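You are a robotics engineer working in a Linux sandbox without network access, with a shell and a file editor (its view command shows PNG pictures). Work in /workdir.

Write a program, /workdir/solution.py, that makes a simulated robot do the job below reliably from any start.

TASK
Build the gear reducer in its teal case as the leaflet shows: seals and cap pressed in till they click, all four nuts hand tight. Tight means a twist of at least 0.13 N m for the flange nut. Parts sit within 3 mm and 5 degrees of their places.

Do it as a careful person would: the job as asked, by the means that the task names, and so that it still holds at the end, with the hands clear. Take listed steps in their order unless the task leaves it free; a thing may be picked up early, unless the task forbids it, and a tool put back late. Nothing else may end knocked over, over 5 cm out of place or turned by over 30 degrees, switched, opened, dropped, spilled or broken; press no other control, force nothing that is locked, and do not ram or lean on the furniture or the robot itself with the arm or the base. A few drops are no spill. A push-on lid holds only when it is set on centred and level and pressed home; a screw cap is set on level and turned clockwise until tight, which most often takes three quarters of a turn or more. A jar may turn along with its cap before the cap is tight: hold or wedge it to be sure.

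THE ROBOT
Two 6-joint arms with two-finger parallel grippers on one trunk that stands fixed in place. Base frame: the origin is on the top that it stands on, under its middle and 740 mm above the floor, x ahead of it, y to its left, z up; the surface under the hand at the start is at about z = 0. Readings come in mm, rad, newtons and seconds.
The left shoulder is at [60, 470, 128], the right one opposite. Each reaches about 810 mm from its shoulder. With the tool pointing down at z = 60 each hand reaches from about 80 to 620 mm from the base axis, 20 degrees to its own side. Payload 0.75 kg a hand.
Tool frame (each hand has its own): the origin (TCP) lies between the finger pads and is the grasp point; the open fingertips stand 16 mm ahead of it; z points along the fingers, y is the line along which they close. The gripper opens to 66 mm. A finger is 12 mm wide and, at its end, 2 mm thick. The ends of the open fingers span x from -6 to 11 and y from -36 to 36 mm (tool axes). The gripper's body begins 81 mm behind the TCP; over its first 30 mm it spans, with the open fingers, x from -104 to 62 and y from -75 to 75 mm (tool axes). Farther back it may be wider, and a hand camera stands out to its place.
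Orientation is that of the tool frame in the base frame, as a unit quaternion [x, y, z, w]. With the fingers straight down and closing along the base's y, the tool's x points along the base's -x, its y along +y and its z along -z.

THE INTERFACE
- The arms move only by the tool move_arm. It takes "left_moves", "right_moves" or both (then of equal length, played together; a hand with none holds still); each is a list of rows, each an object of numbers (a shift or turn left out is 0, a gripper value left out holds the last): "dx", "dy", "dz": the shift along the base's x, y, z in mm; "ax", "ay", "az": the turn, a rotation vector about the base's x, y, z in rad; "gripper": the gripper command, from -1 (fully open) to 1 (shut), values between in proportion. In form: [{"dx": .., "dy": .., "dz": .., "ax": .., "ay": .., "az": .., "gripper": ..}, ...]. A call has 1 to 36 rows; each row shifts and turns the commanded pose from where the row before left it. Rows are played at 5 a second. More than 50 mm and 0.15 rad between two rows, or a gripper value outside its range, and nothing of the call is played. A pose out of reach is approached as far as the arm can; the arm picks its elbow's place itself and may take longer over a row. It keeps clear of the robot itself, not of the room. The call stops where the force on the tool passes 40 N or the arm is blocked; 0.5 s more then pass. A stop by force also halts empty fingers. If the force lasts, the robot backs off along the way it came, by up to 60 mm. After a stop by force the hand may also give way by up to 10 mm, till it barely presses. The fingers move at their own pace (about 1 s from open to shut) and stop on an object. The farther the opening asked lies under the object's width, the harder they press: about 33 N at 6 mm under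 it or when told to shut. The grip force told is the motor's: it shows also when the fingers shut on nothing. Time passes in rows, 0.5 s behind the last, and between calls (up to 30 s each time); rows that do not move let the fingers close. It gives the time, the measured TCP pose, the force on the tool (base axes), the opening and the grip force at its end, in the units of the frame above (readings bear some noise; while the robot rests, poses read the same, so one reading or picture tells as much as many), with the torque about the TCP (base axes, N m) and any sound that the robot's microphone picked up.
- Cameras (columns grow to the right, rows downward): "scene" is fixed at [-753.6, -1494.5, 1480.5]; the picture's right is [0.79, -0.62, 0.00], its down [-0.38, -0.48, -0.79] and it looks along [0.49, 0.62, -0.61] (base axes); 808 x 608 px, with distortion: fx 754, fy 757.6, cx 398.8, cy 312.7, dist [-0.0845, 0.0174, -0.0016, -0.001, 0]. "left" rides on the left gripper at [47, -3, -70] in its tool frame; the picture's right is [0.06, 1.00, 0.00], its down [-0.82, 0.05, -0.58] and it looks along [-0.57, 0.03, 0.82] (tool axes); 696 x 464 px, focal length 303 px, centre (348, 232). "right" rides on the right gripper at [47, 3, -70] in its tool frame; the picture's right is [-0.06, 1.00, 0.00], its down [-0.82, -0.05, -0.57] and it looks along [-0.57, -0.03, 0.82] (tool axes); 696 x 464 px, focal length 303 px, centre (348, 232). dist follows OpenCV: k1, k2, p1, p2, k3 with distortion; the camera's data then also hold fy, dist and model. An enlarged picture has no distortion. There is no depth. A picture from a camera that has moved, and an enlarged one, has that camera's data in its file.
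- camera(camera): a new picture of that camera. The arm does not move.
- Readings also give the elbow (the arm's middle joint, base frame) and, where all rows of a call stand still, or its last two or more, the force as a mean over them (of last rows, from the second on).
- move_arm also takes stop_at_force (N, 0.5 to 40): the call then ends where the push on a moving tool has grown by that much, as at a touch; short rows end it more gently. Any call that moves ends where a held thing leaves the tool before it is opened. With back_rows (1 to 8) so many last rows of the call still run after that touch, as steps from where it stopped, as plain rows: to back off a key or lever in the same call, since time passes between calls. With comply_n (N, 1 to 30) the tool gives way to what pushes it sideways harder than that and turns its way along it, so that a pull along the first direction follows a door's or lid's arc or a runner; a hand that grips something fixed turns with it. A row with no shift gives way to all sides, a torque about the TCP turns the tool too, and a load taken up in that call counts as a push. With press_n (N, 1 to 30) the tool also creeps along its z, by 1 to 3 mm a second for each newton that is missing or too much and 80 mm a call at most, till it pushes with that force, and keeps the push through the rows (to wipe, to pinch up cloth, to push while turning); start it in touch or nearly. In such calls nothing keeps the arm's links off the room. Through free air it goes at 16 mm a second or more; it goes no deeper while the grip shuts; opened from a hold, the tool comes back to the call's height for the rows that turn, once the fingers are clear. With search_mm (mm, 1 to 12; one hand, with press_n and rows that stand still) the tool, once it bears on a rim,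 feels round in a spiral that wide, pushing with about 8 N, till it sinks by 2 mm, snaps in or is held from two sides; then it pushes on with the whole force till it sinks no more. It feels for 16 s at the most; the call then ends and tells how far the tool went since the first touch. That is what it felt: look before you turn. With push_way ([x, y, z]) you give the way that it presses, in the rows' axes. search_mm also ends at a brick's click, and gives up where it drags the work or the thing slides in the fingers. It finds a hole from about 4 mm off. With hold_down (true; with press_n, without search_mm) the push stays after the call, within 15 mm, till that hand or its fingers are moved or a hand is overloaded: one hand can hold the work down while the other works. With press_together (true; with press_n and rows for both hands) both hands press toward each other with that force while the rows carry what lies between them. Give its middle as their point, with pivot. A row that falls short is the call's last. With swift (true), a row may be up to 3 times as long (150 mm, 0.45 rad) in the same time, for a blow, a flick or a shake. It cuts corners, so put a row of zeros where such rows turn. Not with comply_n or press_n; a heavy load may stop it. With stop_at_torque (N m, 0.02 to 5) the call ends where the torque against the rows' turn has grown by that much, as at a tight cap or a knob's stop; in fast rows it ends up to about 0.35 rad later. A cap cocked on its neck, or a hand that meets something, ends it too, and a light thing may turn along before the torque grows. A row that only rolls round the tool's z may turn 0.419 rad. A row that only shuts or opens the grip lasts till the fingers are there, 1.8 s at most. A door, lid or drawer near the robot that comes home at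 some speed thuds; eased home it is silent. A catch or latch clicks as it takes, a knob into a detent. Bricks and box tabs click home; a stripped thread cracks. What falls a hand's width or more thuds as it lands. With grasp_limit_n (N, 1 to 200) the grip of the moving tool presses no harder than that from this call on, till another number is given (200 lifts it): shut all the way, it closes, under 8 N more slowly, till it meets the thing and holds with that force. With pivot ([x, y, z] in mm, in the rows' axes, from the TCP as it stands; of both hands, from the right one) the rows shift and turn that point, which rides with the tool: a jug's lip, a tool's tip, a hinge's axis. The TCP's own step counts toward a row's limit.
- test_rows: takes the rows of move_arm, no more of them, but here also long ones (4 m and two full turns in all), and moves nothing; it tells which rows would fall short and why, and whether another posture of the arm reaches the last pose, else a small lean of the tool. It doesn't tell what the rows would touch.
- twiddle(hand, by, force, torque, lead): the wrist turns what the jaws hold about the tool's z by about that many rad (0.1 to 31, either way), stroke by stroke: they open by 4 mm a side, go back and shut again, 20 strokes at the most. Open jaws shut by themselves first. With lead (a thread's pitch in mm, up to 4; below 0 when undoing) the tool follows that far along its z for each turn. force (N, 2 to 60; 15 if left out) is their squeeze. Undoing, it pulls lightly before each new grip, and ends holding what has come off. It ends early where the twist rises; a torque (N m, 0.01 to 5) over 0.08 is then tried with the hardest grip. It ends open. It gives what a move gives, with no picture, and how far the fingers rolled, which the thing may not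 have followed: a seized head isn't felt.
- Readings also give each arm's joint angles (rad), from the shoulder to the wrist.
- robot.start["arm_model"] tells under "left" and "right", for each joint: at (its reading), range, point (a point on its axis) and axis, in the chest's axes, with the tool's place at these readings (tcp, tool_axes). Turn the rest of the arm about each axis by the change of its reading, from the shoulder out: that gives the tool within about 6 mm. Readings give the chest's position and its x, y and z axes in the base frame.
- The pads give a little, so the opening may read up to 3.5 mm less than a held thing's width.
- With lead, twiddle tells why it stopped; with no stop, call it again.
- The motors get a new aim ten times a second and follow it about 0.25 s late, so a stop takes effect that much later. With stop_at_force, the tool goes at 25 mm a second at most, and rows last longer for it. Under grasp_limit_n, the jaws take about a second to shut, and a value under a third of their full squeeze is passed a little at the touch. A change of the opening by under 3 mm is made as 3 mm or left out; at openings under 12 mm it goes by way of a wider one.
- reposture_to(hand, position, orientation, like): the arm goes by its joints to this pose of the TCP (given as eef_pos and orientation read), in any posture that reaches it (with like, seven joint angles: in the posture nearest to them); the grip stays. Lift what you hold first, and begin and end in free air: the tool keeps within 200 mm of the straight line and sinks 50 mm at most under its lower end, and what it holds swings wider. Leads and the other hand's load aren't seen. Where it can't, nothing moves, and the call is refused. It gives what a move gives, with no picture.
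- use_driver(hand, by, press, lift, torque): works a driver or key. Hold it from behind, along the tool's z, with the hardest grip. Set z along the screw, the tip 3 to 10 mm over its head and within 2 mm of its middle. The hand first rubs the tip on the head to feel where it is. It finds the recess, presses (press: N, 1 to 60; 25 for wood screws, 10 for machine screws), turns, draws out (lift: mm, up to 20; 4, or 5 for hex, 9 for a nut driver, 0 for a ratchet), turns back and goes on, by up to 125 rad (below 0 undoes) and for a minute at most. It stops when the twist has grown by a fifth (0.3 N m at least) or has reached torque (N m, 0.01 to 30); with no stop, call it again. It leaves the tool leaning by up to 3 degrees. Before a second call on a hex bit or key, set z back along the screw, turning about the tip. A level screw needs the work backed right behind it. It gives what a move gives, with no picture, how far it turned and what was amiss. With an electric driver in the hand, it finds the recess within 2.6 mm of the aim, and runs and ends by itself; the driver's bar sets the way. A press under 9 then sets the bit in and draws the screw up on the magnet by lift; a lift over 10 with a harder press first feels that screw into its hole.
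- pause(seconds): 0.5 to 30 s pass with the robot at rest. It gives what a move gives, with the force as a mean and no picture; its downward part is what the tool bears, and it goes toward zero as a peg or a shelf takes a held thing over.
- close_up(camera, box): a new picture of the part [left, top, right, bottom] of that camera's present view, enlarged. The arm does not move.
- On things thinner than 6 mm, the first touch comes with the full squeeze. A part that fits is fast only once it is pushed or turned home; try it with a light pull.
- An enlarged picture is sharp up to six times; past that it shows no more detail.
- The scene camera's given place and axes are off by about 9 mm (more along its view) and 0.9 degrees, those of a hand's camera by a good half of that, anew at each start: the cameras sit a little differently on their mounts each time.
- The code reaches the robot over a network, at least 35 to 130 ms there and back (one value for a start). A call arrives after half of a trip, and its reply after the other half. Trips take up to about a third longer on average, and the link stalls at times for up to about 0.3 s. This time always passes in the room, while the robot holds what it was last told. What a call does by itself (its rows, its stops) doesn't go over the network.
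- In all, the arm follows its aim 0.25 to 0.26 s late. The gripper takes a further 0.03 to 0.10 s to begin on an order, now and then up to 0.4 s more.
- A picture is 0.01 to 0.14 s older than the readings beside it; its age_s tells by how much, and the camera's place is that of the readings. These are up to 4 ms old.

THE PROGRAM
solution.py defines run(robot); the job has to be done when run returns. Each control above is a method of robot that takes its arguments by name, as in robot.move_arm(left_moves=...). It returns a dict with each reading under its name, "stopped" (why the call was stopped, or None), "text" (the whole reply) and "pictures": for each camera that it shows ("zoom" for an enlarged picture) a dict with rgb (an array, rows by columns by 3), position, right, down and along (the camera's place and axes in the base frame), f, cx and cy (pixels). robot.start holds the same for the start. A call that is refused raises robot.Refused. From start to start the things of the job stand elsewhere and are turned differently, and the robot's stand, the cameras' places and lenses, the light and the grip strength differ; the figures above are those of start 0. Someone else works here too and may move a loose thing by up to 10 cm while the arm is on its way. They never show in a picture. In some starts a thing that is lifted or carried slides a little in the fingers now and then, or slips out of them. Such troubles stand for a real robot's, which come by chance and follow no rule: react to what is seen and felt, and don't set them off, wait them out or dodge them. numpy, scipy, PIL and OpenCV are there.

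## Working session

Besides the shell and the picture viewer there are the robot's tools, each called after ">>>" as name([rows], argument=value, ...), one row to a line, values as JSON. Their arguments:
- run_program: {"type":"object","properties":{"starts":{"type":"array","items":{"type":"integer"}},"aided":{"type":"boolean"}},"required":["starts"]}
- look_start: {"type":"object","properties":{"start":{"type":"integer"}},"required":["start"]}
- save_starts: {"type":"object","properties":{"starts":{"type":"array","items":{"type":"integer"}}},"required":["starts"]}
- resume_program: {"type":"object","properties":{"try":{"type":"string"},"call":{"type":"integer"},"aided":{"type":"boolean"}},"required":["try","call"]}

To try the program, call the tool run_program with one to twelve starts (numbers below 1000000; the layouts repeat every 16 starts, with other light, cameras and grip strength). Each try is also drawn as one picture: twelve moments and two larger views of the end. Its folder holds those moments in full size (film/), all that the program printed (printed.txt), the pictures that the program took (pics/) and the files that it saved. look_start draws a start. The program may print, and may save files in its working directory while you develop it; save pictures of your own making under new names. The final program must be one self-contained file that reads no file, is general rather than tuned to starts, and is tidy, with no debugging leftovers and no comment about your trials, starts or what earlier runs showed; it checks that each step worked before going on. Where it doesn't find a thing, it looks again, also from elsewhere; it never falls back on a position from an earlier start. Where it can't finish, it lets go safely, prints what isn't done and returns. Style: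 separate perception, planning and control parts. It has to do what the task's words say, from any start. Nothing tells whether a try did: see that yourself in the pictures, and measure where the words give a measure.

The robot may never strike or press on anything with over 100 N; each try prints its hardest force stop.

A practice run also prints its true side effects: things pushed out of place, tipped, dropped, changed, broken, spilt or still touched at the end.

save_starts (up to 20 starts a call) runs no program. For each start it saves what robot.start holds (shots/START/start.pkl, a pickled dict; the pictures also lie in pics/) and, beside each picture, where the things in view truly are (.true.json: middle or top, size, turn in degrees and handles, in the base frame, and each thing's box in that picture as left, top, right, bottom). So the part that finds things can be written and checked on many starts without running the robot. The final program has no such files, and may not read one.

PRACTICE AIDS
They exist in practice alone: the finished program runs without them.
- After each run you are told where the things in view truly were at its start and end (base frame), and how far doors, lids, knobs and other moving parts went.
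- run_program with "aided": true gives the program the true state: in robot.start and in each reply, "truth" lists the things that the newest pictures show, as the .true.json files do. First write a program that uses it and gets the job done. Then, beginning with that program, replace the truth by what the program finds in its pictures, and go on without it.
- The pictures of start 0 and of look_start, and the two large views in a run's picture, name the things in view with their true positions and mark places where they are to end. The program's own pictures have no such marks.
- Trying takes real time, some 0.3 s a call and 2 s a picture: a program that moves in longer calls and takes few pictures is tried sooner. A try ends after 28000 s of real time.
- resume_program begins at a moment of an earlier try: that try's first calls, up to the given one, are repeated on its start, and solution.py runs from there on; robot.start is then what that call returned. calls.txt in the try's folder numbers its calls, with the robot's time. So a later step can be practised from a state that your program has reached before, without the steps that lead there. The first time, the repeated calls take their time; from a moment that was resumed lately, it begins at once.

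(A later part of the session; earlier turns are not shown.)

```bash
cd /workdir; cat src/e_vision.py src/f_calibration.py src/g_scene.py
```

```text
# ======================================================================================
# PERCEPTION: pictures and edge fitting
# ======================================================================================


class View:
    """A picture with its camera. 'read' is the camera's pose as read, 'pose' the best estimate."""

    def __init__(self, picture, side=None, tool_read=None, opening=None):
        self.side, self.tool_read, self.tool, self.opening = side, tool_read, tool_read, opening
        self.rgb = picture["rgb"]
        self.f, self.centre = picture["f"], np.array([picture["cx"], picture["cy"]], float)
        axes = np.array([picture["right"], picture["down"], picture["along"]], float).T
        self.read = pose(picture["position"], Rotation.from_matrix(axes).as_matrix())
        self.pose = self.read
        logs = np.log(cv2.GaussianBlur(self.rgb.astype(np.float32), (0, 0), 0.7) + 12)
        self.cues = logs @ np.float32([[1 / 3, 1, 0], [1 / 3, -1, 1], [1 / 3, 0, -1]])
        self.hidden = np.zeros(self.rgb.shape[:2], np.uint8)

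    @property
    def eye(self):
        return self.pose[:3, 3]

    def depth(self, points):
        return (points - self.eye) @ self.pose[:3, 2]

    def project(self, points):
        local = (np.asarray(points, float) - self.eye) @ self.pose[:3, :3]
        return local[..., :2] / np.maximum(local[..., 2:], 1.0) * self.f + self.centre

    def ray(self, pixels):
        flat = (np.asarray(pixels, float) - self.centre) / self.f
        return np.concatenate([flat, np.ones(flat.shape[:-1] + (1,))], -1) @ self.pose[:3, :3].T

    def on_level(self, pixels, z):
        rays = self.ray(pixels)
        return self.eye + rays * (z - self.eye[2]) / np.minimum(rays[..., 2:], -1e-3)

    def sample(self, pixels, image=None):
        pixels = np.asarray(pixels, np.float32)
        flat = pixels.reshape(-1, 2)
        padded = np.pad(flat, ((0, -len(flat) % 1024 + 1024), (0, 0))).reshape(-1, 1024, 2)
        image = self.cues if image is None else image
        values = cv2.remap(image, padded, None, cv2.INTER_LINEAR, borderMode=cv2.BORDER_REPLICATE)
        return values.reshape((-1,) + image.shape[2:])[:len(flat)].reshape(pixels.shape[:-1] + image.shape[2:])

    def shows(self, pixels, hidden=None):
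        height, width = self.hidden.shape
        inside = ((pixels > 3) & (pixels < (width - 4, height - 4))).all(-1)
        return inside & (self.sample(pixels, self.hidden if hidden is None else hidden) == 0)

    def hide(self, points, margin=3):
        """Marks the hull of these points as covered by something near."""
        points = points[self.depth(points) > 5]
        if len(points) > 2:
            hull = cv2.convexHull(np.clip(self.project(points), -20000, 20000).astype(np.int32))
            cv2.fillPoly(self.hidden, [hull], 255)
            cv2.polylines(self.hidden, [hull], True, 255, 2 * margin + 1)

    def normals(self, outline):
        """Pixels of an outline's points and the outward directions across it in the picture."""
        pixels = self.project(outline.points)
        along = unit(self.project(outline.points + 0.1 * outline.along) - pixels)
        normals = along[:, ::-1] * (1, -1)
        outward = self.project(outline.points + 0.1 * outline.across) - pixels
        return pixels, normals * np.where((outward * normals).sum(1) < 0, -1, 1)[:, None]


def side_by_side(left, right):
    """Two neighbouring enlargements as one picture of even exposure."""
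    gain = np.median((left["rgb"][:, -1] + 1.0) / (right["rgb"][:, 0] + 1.0), axis=0)
    return dict(left, rgb=np.hstack([left["rgb"], np.clip(right["rgb"] * gain, 0, 255).astype(np.uint8)]))


def edge_strength(change, cue):
    """How strongly colour changes look like the edges that their cues describe."""
    vague = ~cue.any(-1)
    size = np.sqrt(((change * np.float32([0.7, 1.5, 1.5])) ** 2).sum(-1))
    return np.where(vague, size, (change * cue).sum(-1))


def find_edges(view, outline, reach, faint):
    """Looks across an outline for its edges. Gives pixels, normals, offsets and which were found."""
    pixels, normals = view.normals(outline)
    pitch = max(0.5, reach / 14)
    gap = max(1, int(round(1.0 / pitch)))
    offsets = np.arange(-np.ceil(reach / pitch) - gap, np.ceil(reach / pitch) + gap + 1) * pitch
    across = pixels[:, None] + offsets[None, :, None] * normals[:, None]
    sideways = normals[:, None, ::-1] * (1.2, -1.2)
    strips = sum(view.sample(across + k * sideways) for k in (-1, 0, 1)) / 3
    strength = edge_strength(strips[:, 2 * gap:] - strips[:, :-2 * gap], outline.cue[:, None])
    offsets = offsets[gap:-gap]
    peak = np.zeros(strength.shape, bool)
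    peak[:, 1:-1] = (strength[:, 1:-1] >= strength[:, 2:]) & (strength[:, 1:-1] > strength[:, :-2])
    merit = np.sqrt(np.maximum(strength, 0)) * peak * (1 - 0.4 * (offsets / reach) ** 2)
    rows, best = np.arange(len(outline)), np.clip(merit.argmax(1), 1, len(offsets) - 2)
    before, at, after = (strength[rows, best + k] for k in (-1, 0, 1))
    fine = np.clip(0.5 * (before - after) / np.minimum(before - 2 * at + after, -1e-6), -1, 1)
    found = peak[rows, best] & (at > faint)
    return pixels, normals, offsets[best] + fine * pitch, found


@dataclass
class Fit:
    """A shape's pose in a picture, what the picture tells of it and how well the edges agree."""
    pose: np.ndarray
    information: np.ndarray
    matched: int
    share: float

    def spread(self, prior):
        return np.linalg.inv(self.information + np.linalg.inv(prior))


def seen_outline(view, shape, frame):
    outline = shape(carry(inverse(frame), view.eye)).placed(frame)
    return outline[view.shows(view.project(outline.points)) & (view.depth(outline.points) > 10)]


def fit_shape(views, shape, guess, prior, reaches, start=None, faint=0.06):
    """Fits a shape (its outline as a function of the eye) to pictures. Reaches are in mm."""
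    views = views if isinstance(views, list) else [views]
    frame, stiffness = guess if start is None else start, np.linalg.inv(prior)
    information, matched, total = np.zeros((6, 6)), 0, 0
    for reach in reaches:
        slopes, misses, grains, total = [], [], [], 0
        for view in views:
            outline = seen_outline(view, shape, frame)
            if len(outline) < 4:
                continue
            scale = view.f / np.median(view.depth(outline.points))
            window = max(2.0, reach * scale)
            pixels, normals, offsets, found = find_edges(view, outline, window, faint)
            points, flat = outline.points[found], (pixels[found] - view.centre) / view.f
            gradient = np.c_[normals[found], -(normals[found] * flat).sum(1)] @ view.pose[:3, :3].T
            gradient *= view.f / view.depth(points)[:, None]
            slopes.append(np.c_[gradient, np.cross(points - frame[:3, 3], gradient)])
            misses.append(offsets[found])
            grains.append(np.tile([max(0.6, 0.12 * scale), window], (found.sum(), 1)))
            total += len(outline)
        if not total:
            return Fit(frame, np.zeros((6, 6)), 0, 0.0)
        slopes, misses, (grain, window) = np.vstack(slopes), np.concatenate(misses), np.vstack(grains).T
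        pull, step = difference(guess, frame), np.zeros(6)
        for shrink in (0.7, 0.5, 0.35, 0.25, 0.2, 0.2):
            width = np.maximum(grain, window * shrink)
            weights = 1 / (1 + ((misses - slopes @ step) / width) ** 2) ** 2 / (2.5 * width) ** 2
            information = slopes.T @ (slopes * weights[:, None])
            step = np.linalg.solve(information + stiffness, slopes.T @ (weights * misses) + stiffness @ pull)
        matched = int((abs(misses - slopes @ step) < 1.6 * grain).sum())
        frame = nudged(frame, step)
    return Fit(frame, information, matched, matched / total)


def edge_score(view, outline, pixels, normals, gap):
    """The mean edge strength along outlines drawn at these pixels (any leading axes)."""
    smooth = cv2.GaussianBlur(view.cues, (0, 0), 0.6 * gap)
    change = view.sample(pixels + gap * normals, smooth) - view.sample(pixels - gap * normals, smooth)
    return (np.clip(edge_strength(change, outline.cue), -0.3, 0.3) * view.shows(pixels)).mean(-1)


def mark_scores(view, mark, frames):
    """How sharply all the edges of a small mark show, for each of its possible poses."""
    gap = float(np.clip(0.3 * view.f / view.depth(frames[0][:3, 3]), 1, 2))
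    pixels, normals = (np.array(column) for column in zip(*(view.normals(mark.placed(frame)) for frame in frames)))
    sharp = cv2.GaussianBlur(view.cues, (0, 0), 0.5 * gap) - cv2.GaussianBlur(view.cues, (0, 0), 3 * gap)
    change = view.sample(pixels + gap * normals, sharp) - view.sample(pixels - gap * normals, sharp)
    strength = np.minimum(edge_strength(change, mark.cue), 0.5) * view.shows(pixels)
    return np.exp(np.log(strength + 0.01).mean(-1))


def best_shifts(view, shape, frame, reach, pitch, count=1):
    """Slides a shape sideways to the line of sight, and gives the poses at which its edges match best."""
    outline = seen_outline(view, shape, frame)
    if len(outline) < 8:
        return [frame]
    outline = outline[::max(1, len(outline) // 150)]
    depth = np.median(view.depth(outline.points))
    scale = view.f / depth
    pixels, normals = view.normals(outline)
    steps = np.arange(-reach, reach + 0.1, pitch) * scale
    grid = np.stack(np.meshgrid(steps, steps), -1)
    score = edge_score(view, outline, pixels + grid[:, :, None], normals, max(1.0, 0.8 * pitch * scale))
    score = np.where(score >= cv2.dilate(score.astype(np.float32), np.ones((5, 5))) - 1e-6, score, -1)
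    order = np.argsort(-score.ravel())[:count]
    return [shifted(frame, view.pose[:3, :2] @ shift / scale) for shift in grid.reshape(-1, 2)[order]]


# ======================================================================================
# PERCEPTION: calibration
# ======================================================================================


class Calibration:
    """One Gaussian over each arm's reading errors, its camera's mount and the case's pose.

    An arm has 27 numbers: six joint offsets, a shift and a turn of the tool, a shift that grows
    with the tool's place, and a shift and a turn of the camera on the tool.
    """
    ARM = np.r_[rad([0.8, 0.4, 0.4, 2.5, 1.8, 1.5]), [4.0] * 3, rad([0.3] * 3), [0.004] * 9, [5.0] * 3, rad([0.4] * 3)]
    CASE = np.r_[60.0, 60.0, 0.05, rad([0.02, 0.02, 20.0])]
    SPANS = {"left": slice(0, 27), "right": slice(27, 54)}
    MIDDLE = np.array([330.0, 0.0, 170.0])

    def __init__(self, arms):
        self.arms = arms
        self.scale = np.r_[self.ARM, self.ARM, self.CASE]
        self.state, self.covariance = np.zeros(60), np.diag(self.scale ** 2)
        self.rough_case = np.eye(4)

    def _numbers(self, side, state):
        return (self.state if state is None else state)[self.SPANS[side]]

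    def case(self, state=None):
        return nudged(self.rough_case, (self.state if state is None else state)[54:])

    def tool(self, side, read, state=None):
        """Where a tool truly is when it is read at this pose."""
        arm, numbers = self.arms[side], self._numbers(side, state)
        q = arm.solve(read)
        step = difference(arm.tool(q + numbers[:6]), arm.tool(q)) + numbers[6:12]
        step[:3] += numbers[12:21].reshape(3, 3) @ (read[:3, 3] - self.MIDDLE)
        return nudged(read, step)

    def reading_for(self, side, tool):
        """What the tool's pose will read when it truly is at this pose."""
        read = tool
        for _ in range(3):
            read = nudged(read, difference(tool, self.tool(side, read)))
        return read

    def mount(self, view, state=None):
        return nudged(inverse(view.tool_read) @ view.read, self._numbers(view.side, state)[21:])

    def camera(self, view, state=None):
        return self.tool(view.side, view.tool_read, state) @ self.mount(view, state)

    def place(self, view):
        """Gives a hand camera's view the best known poses, and marks what its fingers cover."""
        view.tool, view.pose = self.tool(view.side, view.tool_read), self.camera(view)
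        view.hidden[:] = 0
        for corners in finger_hulls(view.opening):
            view.hide(carry(view.tool, corners), int(view.f / 60))
        return view

    def learn_case(self, view, fit):
        assumed = view.pose
        return self._learn(lambda state: assumed @ inverse(self.camera(view, state)) @ self.case(state),
                           fit, spread(0.2, 0.06))

    def learn_fingers(self, view, fit):
        assumed = view.pose
        return self._learn(lambda state: assumed @ inverse(self.mount(view, state)), fit, spread(0.3, 0.1))

    def _learn(self, predict, fit, floor):
        """An iterated Kalman step. A fit that is far off the prediction is left out."""
        noise = fit.spread(spread(50, 20)) + floor
        state = self.state
        for _ in range(2):
            expected = predict(state)
            slopes = np.array([difference(predict(state + 0.01 * size * axis), expected) / (0.01 * size)
                               for size, axis in zip(self.scale, np.eye(60))]).T
            miss = difference(fit.pose, expected) + slopes @ (state - self.state)
            weight = np.linalg.inv(slopes @ self.covariance @ slopes.T + noise)
            gain = self.covariance @ slopes.T @ weight
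            state = self.state + gain @ miss
        if miss @ weight @ miss > 45:
            return False
        self.state, self.covariance = state, self.covariance - gain @ slopes @ self.covariance
        return True

# ======================================================================================
# PERCEPTION: colours and the case
# ======================================================================================

TABLE_TINT = np.float32([0.13, 0.33])


def tints(view):
    """A view's cues with the table's brightness taken as 0 and the colour cast taken out."""
    sample = view.cues[::4, ::4][view.hidden[::4, ::4] == 0]
    table = TABLE_TINT
    for width in (0.2, 0.1, 0.07):
        near = sample[(abs(sample[:, 1:] - table) < width).all(1) & (sample[:, 0] > 4.0)]
        if len(near) < 50:
            return view.cues - np.float32([4.9, 0, 0])
        table = np.median(near[:, 1:], axis=0)
    return view.cues - np.float32(np.r_[np.median(near[:, 0]), table - TABLE_TINT])


def blobs(mask):
    """The pixels of each connected patch of a mask, the largest first."""
    count, labels, stats, _ = cv2.connectedComponentsWithStats(mask.astype(np.uint8))
    order = 1 + np.argsort(-stats[1:, cv2.CC_STAT_AREA])
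    return [np.argwhere(labels == label)[:, ::-1].astype(float) for label in order[:30]]


def spot_case(views):
    """Roughly where the case stands: its floor is the largest reddish patch."""
    best, best_area = None, 1500.0
    for view in views:
        tint = tints(view)
        for pixels in blobs((tint[..., 1] > 0.42) & (tint[..., 2] < 0.45) & (view.hidden == 0))[:1]:
            points = view.on_level(pixels, FLOOR)
            area = (view.depth(points) ** 3).sum() / view.f ** 2 / (view.eye[2] - FLOOR)
            if area > best_area:
                best, best_area = points.mean(0) * (1, 1, 0), area
    return best


def search_case(view, rough, spins, reach):
    """Fits the empty case in a view whose camera may be some degrees off."""
    starts = []
    for spin in spins:
        frame = best_shifts(view, empty_case, spun(rough, spin), reach, 3)[0]
        starts.append(fit_shape(view, empty_case, frame, spread(10, 3, spin=8), [7, 6, 4, 3]))
    frame = max(starts, key=lambda fit: fit.matched).pose
    tilts = [nudged(frame, np.r_[0, 0, 0, tilt]) for tilt in 0.06 * np.array([0 * X, X, -X, Y, -Y])]
    fits = [fit_shape(view, empty_case, best_shifts(view, empty_case, tilted, 8, 2)[0], spread(10, 3), [5, 4, 3, 2, 1.5, 1, 1])
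            for tilted in tilts]
    return max(fits, key=lambda fit: fit.matched)


def fit_fingers(view, reach):
    """Finds the hand's own fingers in its picture, as a pose of the tool."""
    def shape(_eye):
        return finger_outline(view.opening)

    view.hidden[:] = 0
    starts = [view.tool]
    if reach:
        starts = [best_shifts(view, shape, shifted(view.tool, depth * view.pose[:3, 2]), reach, 1)[0] for depth in (-8, 0, 8)]
    fits = [fit_shape(view, shape, start, spread(6, 0.4), [4, 3, 2, 1, 0.5, 0.5], faint=0.15) for start in starts]
    return max(fits, key=lambda fit: fit.matched)


# ======================================================================================
# PERCEPTION: measuring parts
# ======================================================================================


def best_spin(view, shape, frame, period, count):
    """Turns a shape about its axis to where its edges match best."""
    def score(turned):
        outline = seen_outline(view, shape, turned)
        return edge_score(view, outline, *view.normals(outline), 1.5) if len(outline) > 8 else -1

    return max((spun(frame, angle) for angle in (np.arange(count) / count - 0.5) * period), key=score)


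def fit_part(view, part, shape, guess, prior, reaches, start):
    """Fits a part. One with teeth or flats is turned to them first, and once more when its place is better known."""
    if part.fold < 2:
        return fit_shape(view, shape, guess, prior, reaches, start)
    fits = []
    for _ in range(2):
        start = best_spin(view, shape, start, 2 * np.pi / part.fold, 10)
        fits.append(fit_shape(view, shape, spun(guess, heading((inverse(guess) @ start)[:3, 0])), prior, reaches, start))
        start = fits[-1].pose
        if fits[-1].share > 0.8:
            break
    return max(fits, key=lambda fit: fit.matched)


def measure_on_table(view, item, reach):
    """Fits a part that stands within reach of where it is thought to be."""
    part, fits = item.part, []
    middle = carry(item.pose, 0.6 * part.height * Z)
    for frame in best_shifts(view, part, item.pose, reach, max(0.8, reach / 14), 3):
        seen = view.on_level(view.project(middle + frame[:3, 3] - item.place), middle[2])
        frame = shifted(item.pose, seen - middle)
        reaches = (2.5, *part.reaches) if part.fold == 1 or not item.upright else part.reaches
        fits.append(fit_part(view, part, part, frame, spread(3, 0.3, 1.5, 5), reaches, frame))
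    best = max(fits, key=lambda fit: fit.matched)
    if part is WHEEL:
        best.pose = turned_to_keyway(view, best.pose)
    return best


def measure_in_hand(view, part, expected, askew):
    """Fits a held part. The pads let it slide along them and pitch, but hardly anything else unless it was taken askew."""
    axes, pads = np.kron(np.eye(2), view.tool[:3, :3]), carry(view.tool, [PAD, 0, TIP - 3])
    prior = np.diag(np.r_[2.5, 0.6, 2.5, rad([6.0 if askew else 1.0, 3.0, 12.0 if part is NUT else 2.0])] ** 2)
    lever = moved_origin(expected[:3, 3] - pads)
    prior = lever @ axes @ prior @ axes.T @ lever.T
    reaches = (3, 2, *part.reaches) if part.fold == 1 else part.reaches
    fits = [fit_shape(view, part, expected, prior, reaches, start)
            for start in [expected] + best_shifts(view, part, expected, 7, 0.7, 2)]
    for pitch in rad([5, -5, 10, -10, 16, -16, 23, -23]):
        if max(fit.share for fit in fits) < 0.6:
            start = best_shifts(view, part, turned_about(expected, pads, pitch * view.tool[:3, 1]), 9, 0.7)[0]
            fits.append(fit_shape(view, part, start, prior, reaches))
    return max(fits, key=lambda fit: fit.matched)


def leaning_poses(view, part, shape, seat, count):
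    """The poses at which the edges of a part that leans on its seat match best."""
    outline = shape(carry(inverse(seat), view.eye))
    outline = outline[::max(1, len(outline) // 120)]
    slopes = np.arange(-0.4, 0.41, 0.035 if part.height > 30 else 0.08)
    frames = [nudged(seat, np.r_[0, 0, height, x, y, 0])
              for x in slopes for y in slopes for height in (0, 3, 6, 9, 12) if np.hypot(x, y) < 0.41]
    pixels, normals = (np.array(column) for column in zip(*(view.normals(outline.placed(frame)) for frame in frames)))
    scores = edge_score(view, outline, pixels, normals, 0.8 * view.f / view.depth(seat[:3, 3]))
    return [frames[index] for index in np.argsort(-scores)[:count]]


def measure_on_case(view, part, shape, seat, highest):
    """Fits a part that has been set on its seat. It may stand too high, lean or lie off centre."""
    def guesses():
        yield from ((raised(seat, height), 0.7) for height in np.arange(0, highest + 4, 3.5))
        yield from ((frame, 1.5) for frame in leaning_poses(view, part, shape, seat, 8))
        yield from ((frame, 1.5) for frame in best_shifts(view, shape, raised(seat, highest), 12, 1, 3))

    fits = []
    for guess, doubt in guesses():
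        start = best_shifts(view, shape, guess, 2 * doubt, 0.4 * doubt)[0]
        fits.append(fit_part(view, part, shape, guess, spread(doubt, 6, 4, 4), part.reaches, start))
        if fits[-1].share > part.plain + 0.22:
            break
    return max(fits, key=lambda fit: fit.share * np.sqrt(fit.matched))


def measure_key(view, shaft):
    """How clearly the hollow shaft's key shows, and the shaft's pose with its x through the key."""
    frame = fit_shape(view, HOLLOW_SHAFT, shaft, spread(1.5, 0.5, 1, 0.01), HOLLOW_SHAFT.reaches).pose
    angles = heading(carry(inverse(frame), view.eye)) + rad(np.arange(-52, 52.1, 0.5))
    scores = mark_scores(view, KEY, [spun(frame, angle) for angle in angles])
    return scores.max(), spun(shaft, angles[scores.argmax()])


def turned_to_keyway(view, wheel):
    """The wheel's pose turned tooth by tooth until its x lies in the keyway, if that shows clearly."""
    frames = [spun(wheel, tooth * 2 * np.pi / WHEEL.fold) for tooth in range(WHEEL.fold)]
    scores = mark_scores(view, KEYWAY, frames)
    return frames[scores.argmax()] if scores.max() > 1.3 * np.sort(scores)[-4] else wheel


def measure_assembly(view, bench):
    """Where the case appears to be from the arm's present posture."""
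    shape = bench.assembly(view.eye)
    lever = moved_origin(bench.case.place - view.tool[:3, 3])
    prior = lever @ spread(1.5, 0.3) @ lever.T
    return fit_shape(view, shape, bench.case.pose, prior, [3, 2, 1.5, 1, 0.7, 0.7])
```

```bash
cd /workdir; cat src/g_survey.py src/h_plan.py
```

```text
# ======================================================================================
# PERCEPTION: finding the things on the bench
# ======================================================================================


DOUBTFUL, CERTAIN = 0.3, 0.7
# The plainest things are looked for first: the places that they take are closed to the others.
SEARCH_ORDER = [COVER, GASKET, WHEEL, CAP, LARGE_BEARING, SMALL_BEARING, LARGE_SEAL, SMALL_SEAL,
                LAYSHAFT, HOLLOW_SHAFT, PINION, SLEEVE, NUT]


def ramp(values, zero, one):
    return np.clip((values - zero) / (one - zero), 0, 1)


def colour_maps(view):
    """How much each pixel of a view is of each colour, from 0 to 255."""
    tint = tints(view)
    light, red, yellow = np.moveaxis(tint, -1, 0)
    rough = cv2.GaussianBlur(abs(tint - cv2.GaussianBlur(tint, (0, 0), 3)).sum(-1), (0, 0), 2.5)
    maps = {"table": ramp(abs(red - 0.135), 0.09, 0.05) * ramp(abs(yellow - 0.335), 0.14, 0.08)
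            * ramp(light, -0.9, -0.6) * ramp(rough, 0.16, 0.08),
            "red": cv2.dilate(ramp(red, 0.28, 0.45), np.ones((5, 5))),
            "green": cv2.dilate(ramp(red, -0.05, -0.18) * ramp(yellow, 0.25, 0.38), np.ones((5, 5))),
            "grey": cv2.dilate(ramp(yellow, 0.26, 0.16) * ramp(abs(red - 0.04), 0.14, 0.08) * ramp(light, -1.1, -0.7), np.ones((3, 3))),
            "yellow": ramp(yellow, 0.65, 0.85),
            "bronze": ramp(yellow, 0.38, 0.5) * ramp(red, -0.05, 0.05) * ramp(light, -0.8, -0.5),
            "teal": ramp(red, -0.15, -0.3) * ramp(yellow, 0.25, 0.1),
            "black": ramp(light, -0.6, -0.9) * ramp(yellow, 0.28, 0.2),
            "dim": ramp(light, -0.35, -0.75),
            "pale": ramp(yellow, 0.29, 0.23) * ramp(abs(red - 0.05), 0.08, 0.05) * ramp(light, -0.35, -0.15),
            "rough": ramp(rough, 0.07, 0.2)}
    return {name: cv2.pyrDown((255 * values).astype(np.uint8)) for name, values in maps.items()}


class Chart:
    """The bench as seen from straight above, put together from many views, for any height."""
    CORNER, CELL, SHAPE = np.array([0.0, -620.0]), 2.0, (620, 370)

    def __init__(self, views):
        self.views, self.layers = views, {}
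        self.colours = [colour_maps(view) for view in views]
        self.weights = []
        for view in views:
            pixels = np.stack(np.meshgrid(*(np.arange(0, size, 2) for size in view.hidden.shape[::-1])), -1)
            self.weights.append((view.shows(pixels) * np.maximum(-unit(view.ray(pixels))[..., 2], 0) ** 10).astype(np.float32))

    def place(self, cell):
        return np.r_[self.CORNER + self.CELL * np.asarray(cell), 0]

    def layer(self, colour, z):
        """How much of a colour lies on the level z. A half stands for what no view shows."""
        z = 8 * round(z / 8)
        if (colour, z) not in self.layers:
            total, weight = np.full(self.SHAPE, 0.0005, np.float32), np.full(self.SHAPE, 0.001, np.float32)
            for view, colours, weights in zip(self.views, self.colours, self.weights):
                lens = np.array([[view.f, 0, view.centre[0]], [0, view.f, view.centre[1]], [0, 0, 2]])
                warp = lens @ view.pose[:3, :3].T @ np.c_[self.CELL * X, self.CELL * Y, self.place((0, 0)) + z * Z - view.eye]
                both = cv2.warpPerspective(np.dstack([weights * colours[colour] / 255, weights]), warp, self.SHAPE[::-1],
                                           flags=cv2.INTER_LINEAR | cv2.WARP_INVERSE_MAP)
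                total, weight = total + both[..., 0], weight + both[..., 1]
            self.layers[colour, z] = (255 * total / weight).astype(np.uint8)
        return self.layers[colour, z]

    def match(self, swatches):
        """How well swatches fit at each cell, from 0 to 1."""
        score = 1.0
        for colour, points in swatches:
            total = np.zeros(self.SHAPE, np.float32)
            for point in points:
                slide = np.float32([[1, 0, -round(point[0] / self.CELL)], [0, 1, -round(point[1] / self.CELL)]])
                total += cv2.warpAffine(self.layer(colour.split()[-1], point[2]), slide, self.SHAPE[::-1],
                                        flags=cv2.INTER_NEAREST, borderValue=128)
            share = total / (255 * len(points))
            score = score * (0.05 + 0.95 * (1 - share if colour.startswith("not") else share))
        return score ** (1 / len(swatches))

    def bare_spots(self):
        """A grid of places, each with the radius of the bare table round it."""
        bare = cv2.medianBlur(self.layer("table", 0), 7) > 140
        radius = cv2.distanceTransform(bare.astype(np.uint8), cv2.DIST_L2, 3) * self.CELL
        return [(self.place((column, row)), float(radius[row, column]))
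                for row in range(0, self.SHAPE[0], 15) for column in range(0, self.SHAPE[1], 15)]

    def proposals(self, part, tilt):
        """The places where a part's colours fit best, as (score, pose)."""
        swatches = fallen_swatches(part) if tilt else part.swatches
        spins = np.arange(0, 360, 12) if tilt else np.arange(0, 360 / part.fold, 6) if part.fold in (1, 2) else [0]
        best, best_spin = np.zeros(self.SHAPE, np.float32), np.zeros(self.SHAPE)
        for spin in rad(spins):
            score = self.match([(colour, carry(part.resting(tilt, spin), points)) for colour, points in swatches])
            best_spin[score > best], best = spin, np.maximum(best, score)
        rows, columns = np.nonzero((best >= cv2.dilate(best, np.ones((15, 15)))) & (best > 0.5))
        order = np.argsort(-best[rows, columns])
        return [(float(best[row, column]), shifted(part.resting(tilt, best_spin[row, column]), self.place((column, row))))
                for row, column in zip(rows[order], columns[order])]


def fallen_swatches(part):
    """A shaft that lies on its side covers the table along its axis and leaves it bare beside it."""
    heights = np.linspace(4, part.height - 4, 12)
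    radii = [max(tube.outer for tube in part.pieces if tube.low - 3 <= z <= tube.high + 3) for z in heights]
    sides = np.array([[0, side * radius, z] for z, radius in zip(heights, radii) for side in (1, -1)])
    return [("not table", np.vstack([heights[:, None] * Z, sides * (1, 0.7, 1)])), ("rough", sides * (1, 0.9, 1)),
            ("not rough", np.array([-14 * Z, (part.height + 14) * Z])), ("table", sides[::2] + 12 * Y), ("table", sides[1::2] - 12 * Y)]


def clearest_views(views, bench, item):
    """The views that show most of a thing, and from nearest above."""
    def worth(view):
        points = item.hull[::3]
        shown = view.shows(view.project(points)) & ~bench.covers(points, view.eye)
        return (shown.mean() > 0.6) * shown.mean() ** 3 * view.f / length(item.place - view.eye) * unit(view.eye - item.place)[2] ** 2

    ranked = sorted(((worth(view), index) for index, view in enumerate(views)), reverse=True)
    return [views[index] for value, index in ranked[:3] if value > 0.4 * ranked[0][0] > 0]


def confirm(views, bench, item):
    """Fits a thing's edges where it is thought to be. Gives how well they agree and its pose."""
    fits = [measure_on_table(view, item, 6) for view in clearest_views(views, bench, item)]
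    if not fits:
        return 0.0, item.pose
    return np.mean([fit.share for fit in fits]), max(fits, key=lambda fit: fit.matched).pose


def find(chart, bench, part, within_reach_of):
    """The likeliest free place of a part, or None. Its colours propose places and its edges confirm one."""
    def candidates(tilt):
        for score, frame in chart.proposals(part, tilt):
            for ground in bench.grounds(part, frame):
                item = Item(part, raised(frame, ground))
                if min(length((item.place - shoulder)[:2]) for shoulder in within_reach_of) < 660 and bench.has_room_for(item):
                    yield score, item

    best, best_belief = None, DOUBTFUL
    for tilt in (0, *part.tumbles):
        for score, item in islice(candidates(tilt), 14):
            if best_belief > min(CERTAIN, score):
                break
            share, item.pose = confirm(chart.views, bench, item)
            item.why = (score, share)
            if score * share > best_belief:
                best, best_belief = item, score * share
    return best


def take_stock(views, bench, wanted, shoulders):
    """Finds the wanted parts on the table anew, and the first time also the things that they must not be confused with."""
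    chart = Chart(views)
    bench.loose, bench.bare_spots = [], chart.bare_spots()
    for part in (RACK, LEAFLET):
        if not any(item.part is part for item in bench.fixtures):
            bench.fixtures += [Item(part, frame) for _, frame in chart.proposals(part, 0)[:1]]
    for part in SEARCH_ORDER:
        for _ in range(wanted.count(part)):
            item = find(chart, bench, part, shoulders)
            if item is None:
                break
            bench.loose.append(item)
            if part is GASKET and item.place[2] > TRAY.height / 2:
                bench.fixtures = [other for other in bench.fixtures if other.part is not TRAY]
                bench.fixtures.append(Item(TRAY, raised(item.pose, -item.place[2])))

# ======================================================================================
# PLANNING: tool poses and reach
# ======================================================================================

SIDES = {"left": 1, "right": -1}


def tool_axes(facing, lean=0.0):
    """A tool that points down, its camera looking towards 'facing' and its tip leaning that way."""
    return turn(facing * Z) @ turn(-lean * Y) @ TOOL_DOWN


def elbow_room(arm, tool):
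    """How far an elbow may still swing out to the left, where the wall is."""
    q = arm.solve(tool)
    elbow = arm.shoulder[1] + arm.upper * np.sin(q[1] + arm.crook) * np.sin(q[0])
    return abs(arm.shoulder[1]) + 30 - elbow


def reachable(arm, tool, spare=20.0):
    """Whether an arm takes a pose with length to spare, inside its ranges, clear of its shoulder and with its elbow in."""
    if arm.stretch(tool) < spare:
        return False
    q = arm.solve(tool)
    in_range = (q > arm.low + 0.15).all() and (q < arm.high - 0.15).all() and abs(q[3]) < 1.2 and q[4] > 0.25
    body = carry(tool, [0, 0, -95]) - arm.shoulder
    apart = body[2] > 85 or length(body[:2]) > (156 if abs(q[5]) < 0.2 else 190)
    return in_range and apart and elbow_room(arm, tool) > 0


def within_reach(arm, tool, spare=14.0, point=(0, 0, 0)):
    """A tool swung about one of its points as far as the arm's reach and its elbow ask."""
    axis = np.cross(radial(heading(tool[:3, 3] - arm.shoulder)), Z)
    for _ in range(90):
        way = 1 if arm.stretch(tool) < spare else -1 if elbow_room(arm, tool) < -5 else 0
        if not way:
            break
        tool = turned_about(tool, carry(tool, point), way * rad(0.5) * axis)
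    return tool


def viewpoint(hand, target, distance, swing=0.0, lean=0.0):
    """A tool pose from which the camera sees a target clear of the fingers."""
    mount = hand.calibration.mount(hand.camera)
    local = mount[:3, 3] + distance * np.array([-np.sin(rad(17)), 0, np.cos(rad(17))])
    outward = heading(target - hand.arm.shoulder)
    axes = tool_axes(outward + swing, lean)
    for _ in range(30):
        if hand.arm.stretch(pose(target - axes @ local, axes)) >= 20:
            break
        axes = turn(rad(2) * np.cross(radial(outward), Z)) @ axes
    return pose(target - axes @ local, axes)


# ======================================================================================
# PLANNING: grasps
# ======================================================================================

LEANS = rad([0] + [side * lean for lean in (4, 8, 12, 16, 20, 24, 28, 32, 36, 40, 45, 50) for side in (1, -1)])
STEEP_LEANS = rad([side * lean for lean in range(55, 116, 5) for side in (1, -1)])
ROLLS = rad([0, 5, -5, 10, -10, 15, -15])
FACINGS = rad(np.arange(0, 360, 10))
AMPLE = 8 * np.log(12)          # the merit of a pose with room all round
AWKWARD = 15.0                  # the merit of a move below which a way round by the table is looked for
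RELAY_TOLL, ROLL_TOLL = 6.0, 20.0


def box_points(low, high, pitch):
    grids = np.meshgrid(*(np.linspace(a, b, int((b - a) / pitch) + 2) for a, b in zip(low, high)))
    points = np.stack(grids, -1).reshape(-1, 3)
    return points[((points == low) | (points == high)).any(1)]


def finger_points():
    """Points on a finger, with y counted from its pad."""
    layers = []
    for z in np.r_[TIP:-30:-4, -35:-73:-6]:
        low, high, back = (np.interp(-z, [-TIP, 20, 45, 56], edge)
                           for edge in ([-2.5, -16, -25, -19], [8.5, 17, 26, 19], [2, 22, 27, 27]))
        layers.append(box_points((low, 0, z), (high, back, z), 6 if z > -30 else 9))
    return np.unique(np.vstack(layers), axis=0)


FINGER_POINTS = finger_points()
BODY_POINTS = np.vstack([box_points((-19, -76, -97), (19, 76, -73), 8), box_points((-34, -70, -97), (26, 70, -88), 10),
                         box_points((20, -13, -95), (62, 13, -68), 8), box_points((-112, -23, -130), (-45, 23, -88), 9),
                         box_points((-45, -32, -230), (25, 32, -100), 25)])


@cache
def hand_points(opening):
    return np.vstack([(FINGER_POINTS + opening / 2 * Y) * (1, side, 1) for side in (1, -1)] + [BODY_POINTS])


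def grasp_pose(grip, facing, lean, roll=0.0):
    """The tool's pose in the frame of the part that it grips. A roll puts one pad higher than the other."""
    axes, depth = turn(roll * radial(facing)) @ tool_axes(facing, lean), (grip.high - grip.low) / 2
    corner = depth * np.cos(lean) + 5.5 * abs(np.sin(lean))
    middle = np.r_[grip.centre, grip.low + max(depth, corner - 1)] + grip.aside * radial(facing + np.pi / 2)
    return pose(middle - axes @ [PAD, 0, TIP - depth], axes)


@dataclass
class Seat:
    """Where a part is to go."""
    pose: np.ndarray
    rims: tuple = ()            # the heights above it at which the part may catch on its way down
    release: float = 0.0        # the fingers get no farther than this above it
    keyed: bool = False         # whether the part's turn about its axis matters
    hosts: tuple = ()           # things that the fingertips may touch
    twists: tuple = (0.0,)      # turns to try where it catches
    by_eye: bool = False        # whether the part is centred by eye and let fall, not felt in

    @property
    def entry(self):
        return max(self.rims + (self.release,))


@dataclass
class Hold:
    """How a hand takes a part to a seat: the tool's facing in the part's frame at the pick and at the seat."""
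    item: Item
    seat: Seat
    side: str
    grip: Grip
    slant: tuple                # the tool's lean and roll on the part
    taken: float
    set_down: float
    merit: float

    @property
    def grasp(self):
        return grasp_pose(self.grip, self.taken, *self.slant)


def lean_toll(lean):
    return 10 * abs(lean) + 6 * lean ** 2


def rate_tool(arm, tool, rise, points, clearance):
    """The merit of working at a tool pose that is reached from so far above."""
    if not (reachable(arm, tool, 9) and reachable(arm, raised(tool, rise), 5)):
        return -np.inf
    points = carry(tool, points)
    room = clearance(points)
    if room < 1.0 or points[:, 2].min() < -1.0:
        return -np.inf
    return (8 * np.log(room) - 0.003 * max(0.0, 50 - arm.stretch(tool)) ** 2 - 0.8 * arm.solve(tool)[5] ** 2
            - lean_toll(np.pi - lean_of(tool)))


def best_of(holds):
    return max(filter(None, holds), key=lambda hold: hold.merit, default=None)


class MovePlanner:
    """Finds ways to move one part."""

    def __init__(self, bench, arms, item):
        self.bench, self.arms, self.item = bench, arms, item
        self.clearance, self.rated = bench.clearance([item]), {}

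    def _facings(self, grip):
        if not self.item.upright:
            return heading(self.item.pose[2, :3]) + rad([half + roll for half in (0, 180) for roll in range(-32, 33, 8)])
        return np.array(grip.facings) if grip.facings else FACINGS

    def _slants(self, grip, rolls):
        """The leans and rolls at which a grip can be used, the least awkward first, each with its toll."""
        if self.item.upright:
            slants = [(2 * lean_toll(np.hypot(lean, roll)) + ROLL_TOLL * abs(roll), (lean, roll)) for lean in LEANS for roll in rolls]
            return sorted(slants)
        fingers = hand_points(grip.width + 3)
        return [(0.0, (lean, 0.0)) for lean in np.r_[LEANS, STEEP_LEANS]
                if self.item.part.distance(carry(grasp_pose(grip, 0, lean), fingers)).min() > 0.3]

    def _picks(self, side, grip, slant):
        """The merit of picking the part up, for each facing."""
        if (side, grip, slant) not in self.rated:
            fingers = hand_points(grip.width + 2 * grip.room)
            self.rated[side, grip, slant] = np.array([
                rate_tool(self.arms[side], self.item.pose @ grasp_pose(grip, facing, *slant), 25, fingers, self.clearance)
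                for facing in self._facings(grip)])
        return self.rated[side, grip, slant]

    def direct(self, seat, rolls=(0.0,)):
        """The best way for one hand to take the part to a seat, or None."""
        clearance, best = self.bench.clearance([self.item, *seat.hosts]), None
        for grip in self.item.grips:
            fingers, takes = hand_points(grip.width + 3), self._facings(grip)
            sets = takes if seat.keyed else FACINGS
            for toll, slant in self._slants(grip, rolls):
                for side, arm in self.arms.items():
                    bar = -np.inf if best is None else best.merit + grip.toll
                    if 2 * AMPLE - toll <= bar or self._picks(side, grip, slant).max() + AMPLE <= bar:
                        continue
                    picked = self._picks(side, grip, slant) - ROLL_TOLL * abs(slant[1])
                    placed = np.array([rate_tool(arm, raised(seat.pose, seat.release) @ grasp_pose(grip, facing, *slant),
                                                 seat.entry - seat.release + 10, fingers, clearance) for facing in sets])
                    take, put = ((picked + placed).argmax(),) * 2 if seat.keyed else (picked.argmax(), placed.argmax())
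                    if picked[take] + placed[put] > bar:
                        best = Hold(self.item, seat, side, grip, slant, takes[take], sets[put], picked[take] + placed[put] - grip.toll)
        return best

    def _rests(self, keyed):
        """Poses on bare table between the arms. A shaft that has fallen over is laid down as it lay, only turned."""
        item, spots = self.item, []
        between = np.array([250.0, 0.5 * item.place[1], 0])
        for place in sorted(self.bench.free_spots(item), key=lambda place: length(place - between)):
            if all(length(place - spot) > 55 for spot in spots) and len(spots) < 16:
                spots.append(place)
                for spin in rad(np.arange(0, 360, 45) if keyed else [0]):
                    rest = pose(place, turn(spin * Z))
                    yield rest if item.upright else rest @ shifted(item.pose, -item.middle * (1, 1, 0))

    def by_relay(self, seat):
        """The best way to put the part on a spot of the table from which it can be taken to a seat, or None."""
        keyed, holds = seat.keyed or not self.item.upright, []
        for rest in self._rests(keyed):
            hold = self.direct(Seat(rest, release=-1.0, keyed=keyed), (0.0,) if keyed else ROLLS)
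            onward = hold and MovePlanner(self.bench, self.arms, Item(self.item.part, rest)).direct(seat)
            if onward:
                hold.merit += onward.merit - 2 * AMPLE - RELAY_TOLL
                holds.append(hold)
            if len(holds) >= (8 if keyed else 3):
                break
        return best_of(holds)


def plan_move(bench, arms, items, seat):
    """The next move that brings one of some like parts to a seat or nearer to it, or None."""
    planners = [MovePlanner(bench, arms, item) for item in items]
    best = best_of(planner.direct(seat) for planner in planners)
    if best is None or best.merit < AWKWARD:
        best = best_of([best] + [planner.by_relay(seat) for planner in planners])
    return best


def plan_press(bench, arms, item, spans, avoid=None):
    """A hand, its pose and its opening for pressing on a part's top with both fingertips, or None.

    The fingers keep away from the closing line of the pose 'avoid' where they can.
    """
    clearance, best, best_merit = bench.clearance([item]), None, -np.inf
    for span in spans:
        points, grip = hand_points(span), Grip(span, item.part.height, item.part.height)
        for lean in LEANS[abs(LEANS) < 0.45]:
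            if best_merit > AMPLE - 4 * lean_toll(lean):
                break
            for side, arm in arms.items():
                for facing in FACINGS:
                    tool = item.pose @ grasp_pose(grip, facing, lean)
                    merit = rate_tool(arm, tool, 20, points, clearance) - 3 * lean_toll(lean)
                    merit -= 0 if avoid is None else 6 * abs(avoid[:3, 1] @ tool[:3, 1])
                    if merit > best_merit:
                        best, best_merit = (side, tool, span), merit
    return best


def plan_strokes(arms, foot):
    """The hand, its lean and the half angle of its strokes for turning a nut that stands at this point, or None."""
    for lean, half in rad([(0, 120), (0, 90)] + [(lean, 60) for lean in range(0, 14, 2)] + [(lean, 30) for lean in range(0, 32, 2)]):
        for side, arm in sorted(arms.items(), key=lambda entry: length(foot - entry[1].shoulder)):
            facings = heading(foot - arm.shoulder) + np.array([-half, 0, half + 0.2])
            if all(reachable(arm, pose(foot) @ grasp_pose(NUT.grips[0], facing, lean), 10) for facing in facings):
                return side, lean, half
    return None
```

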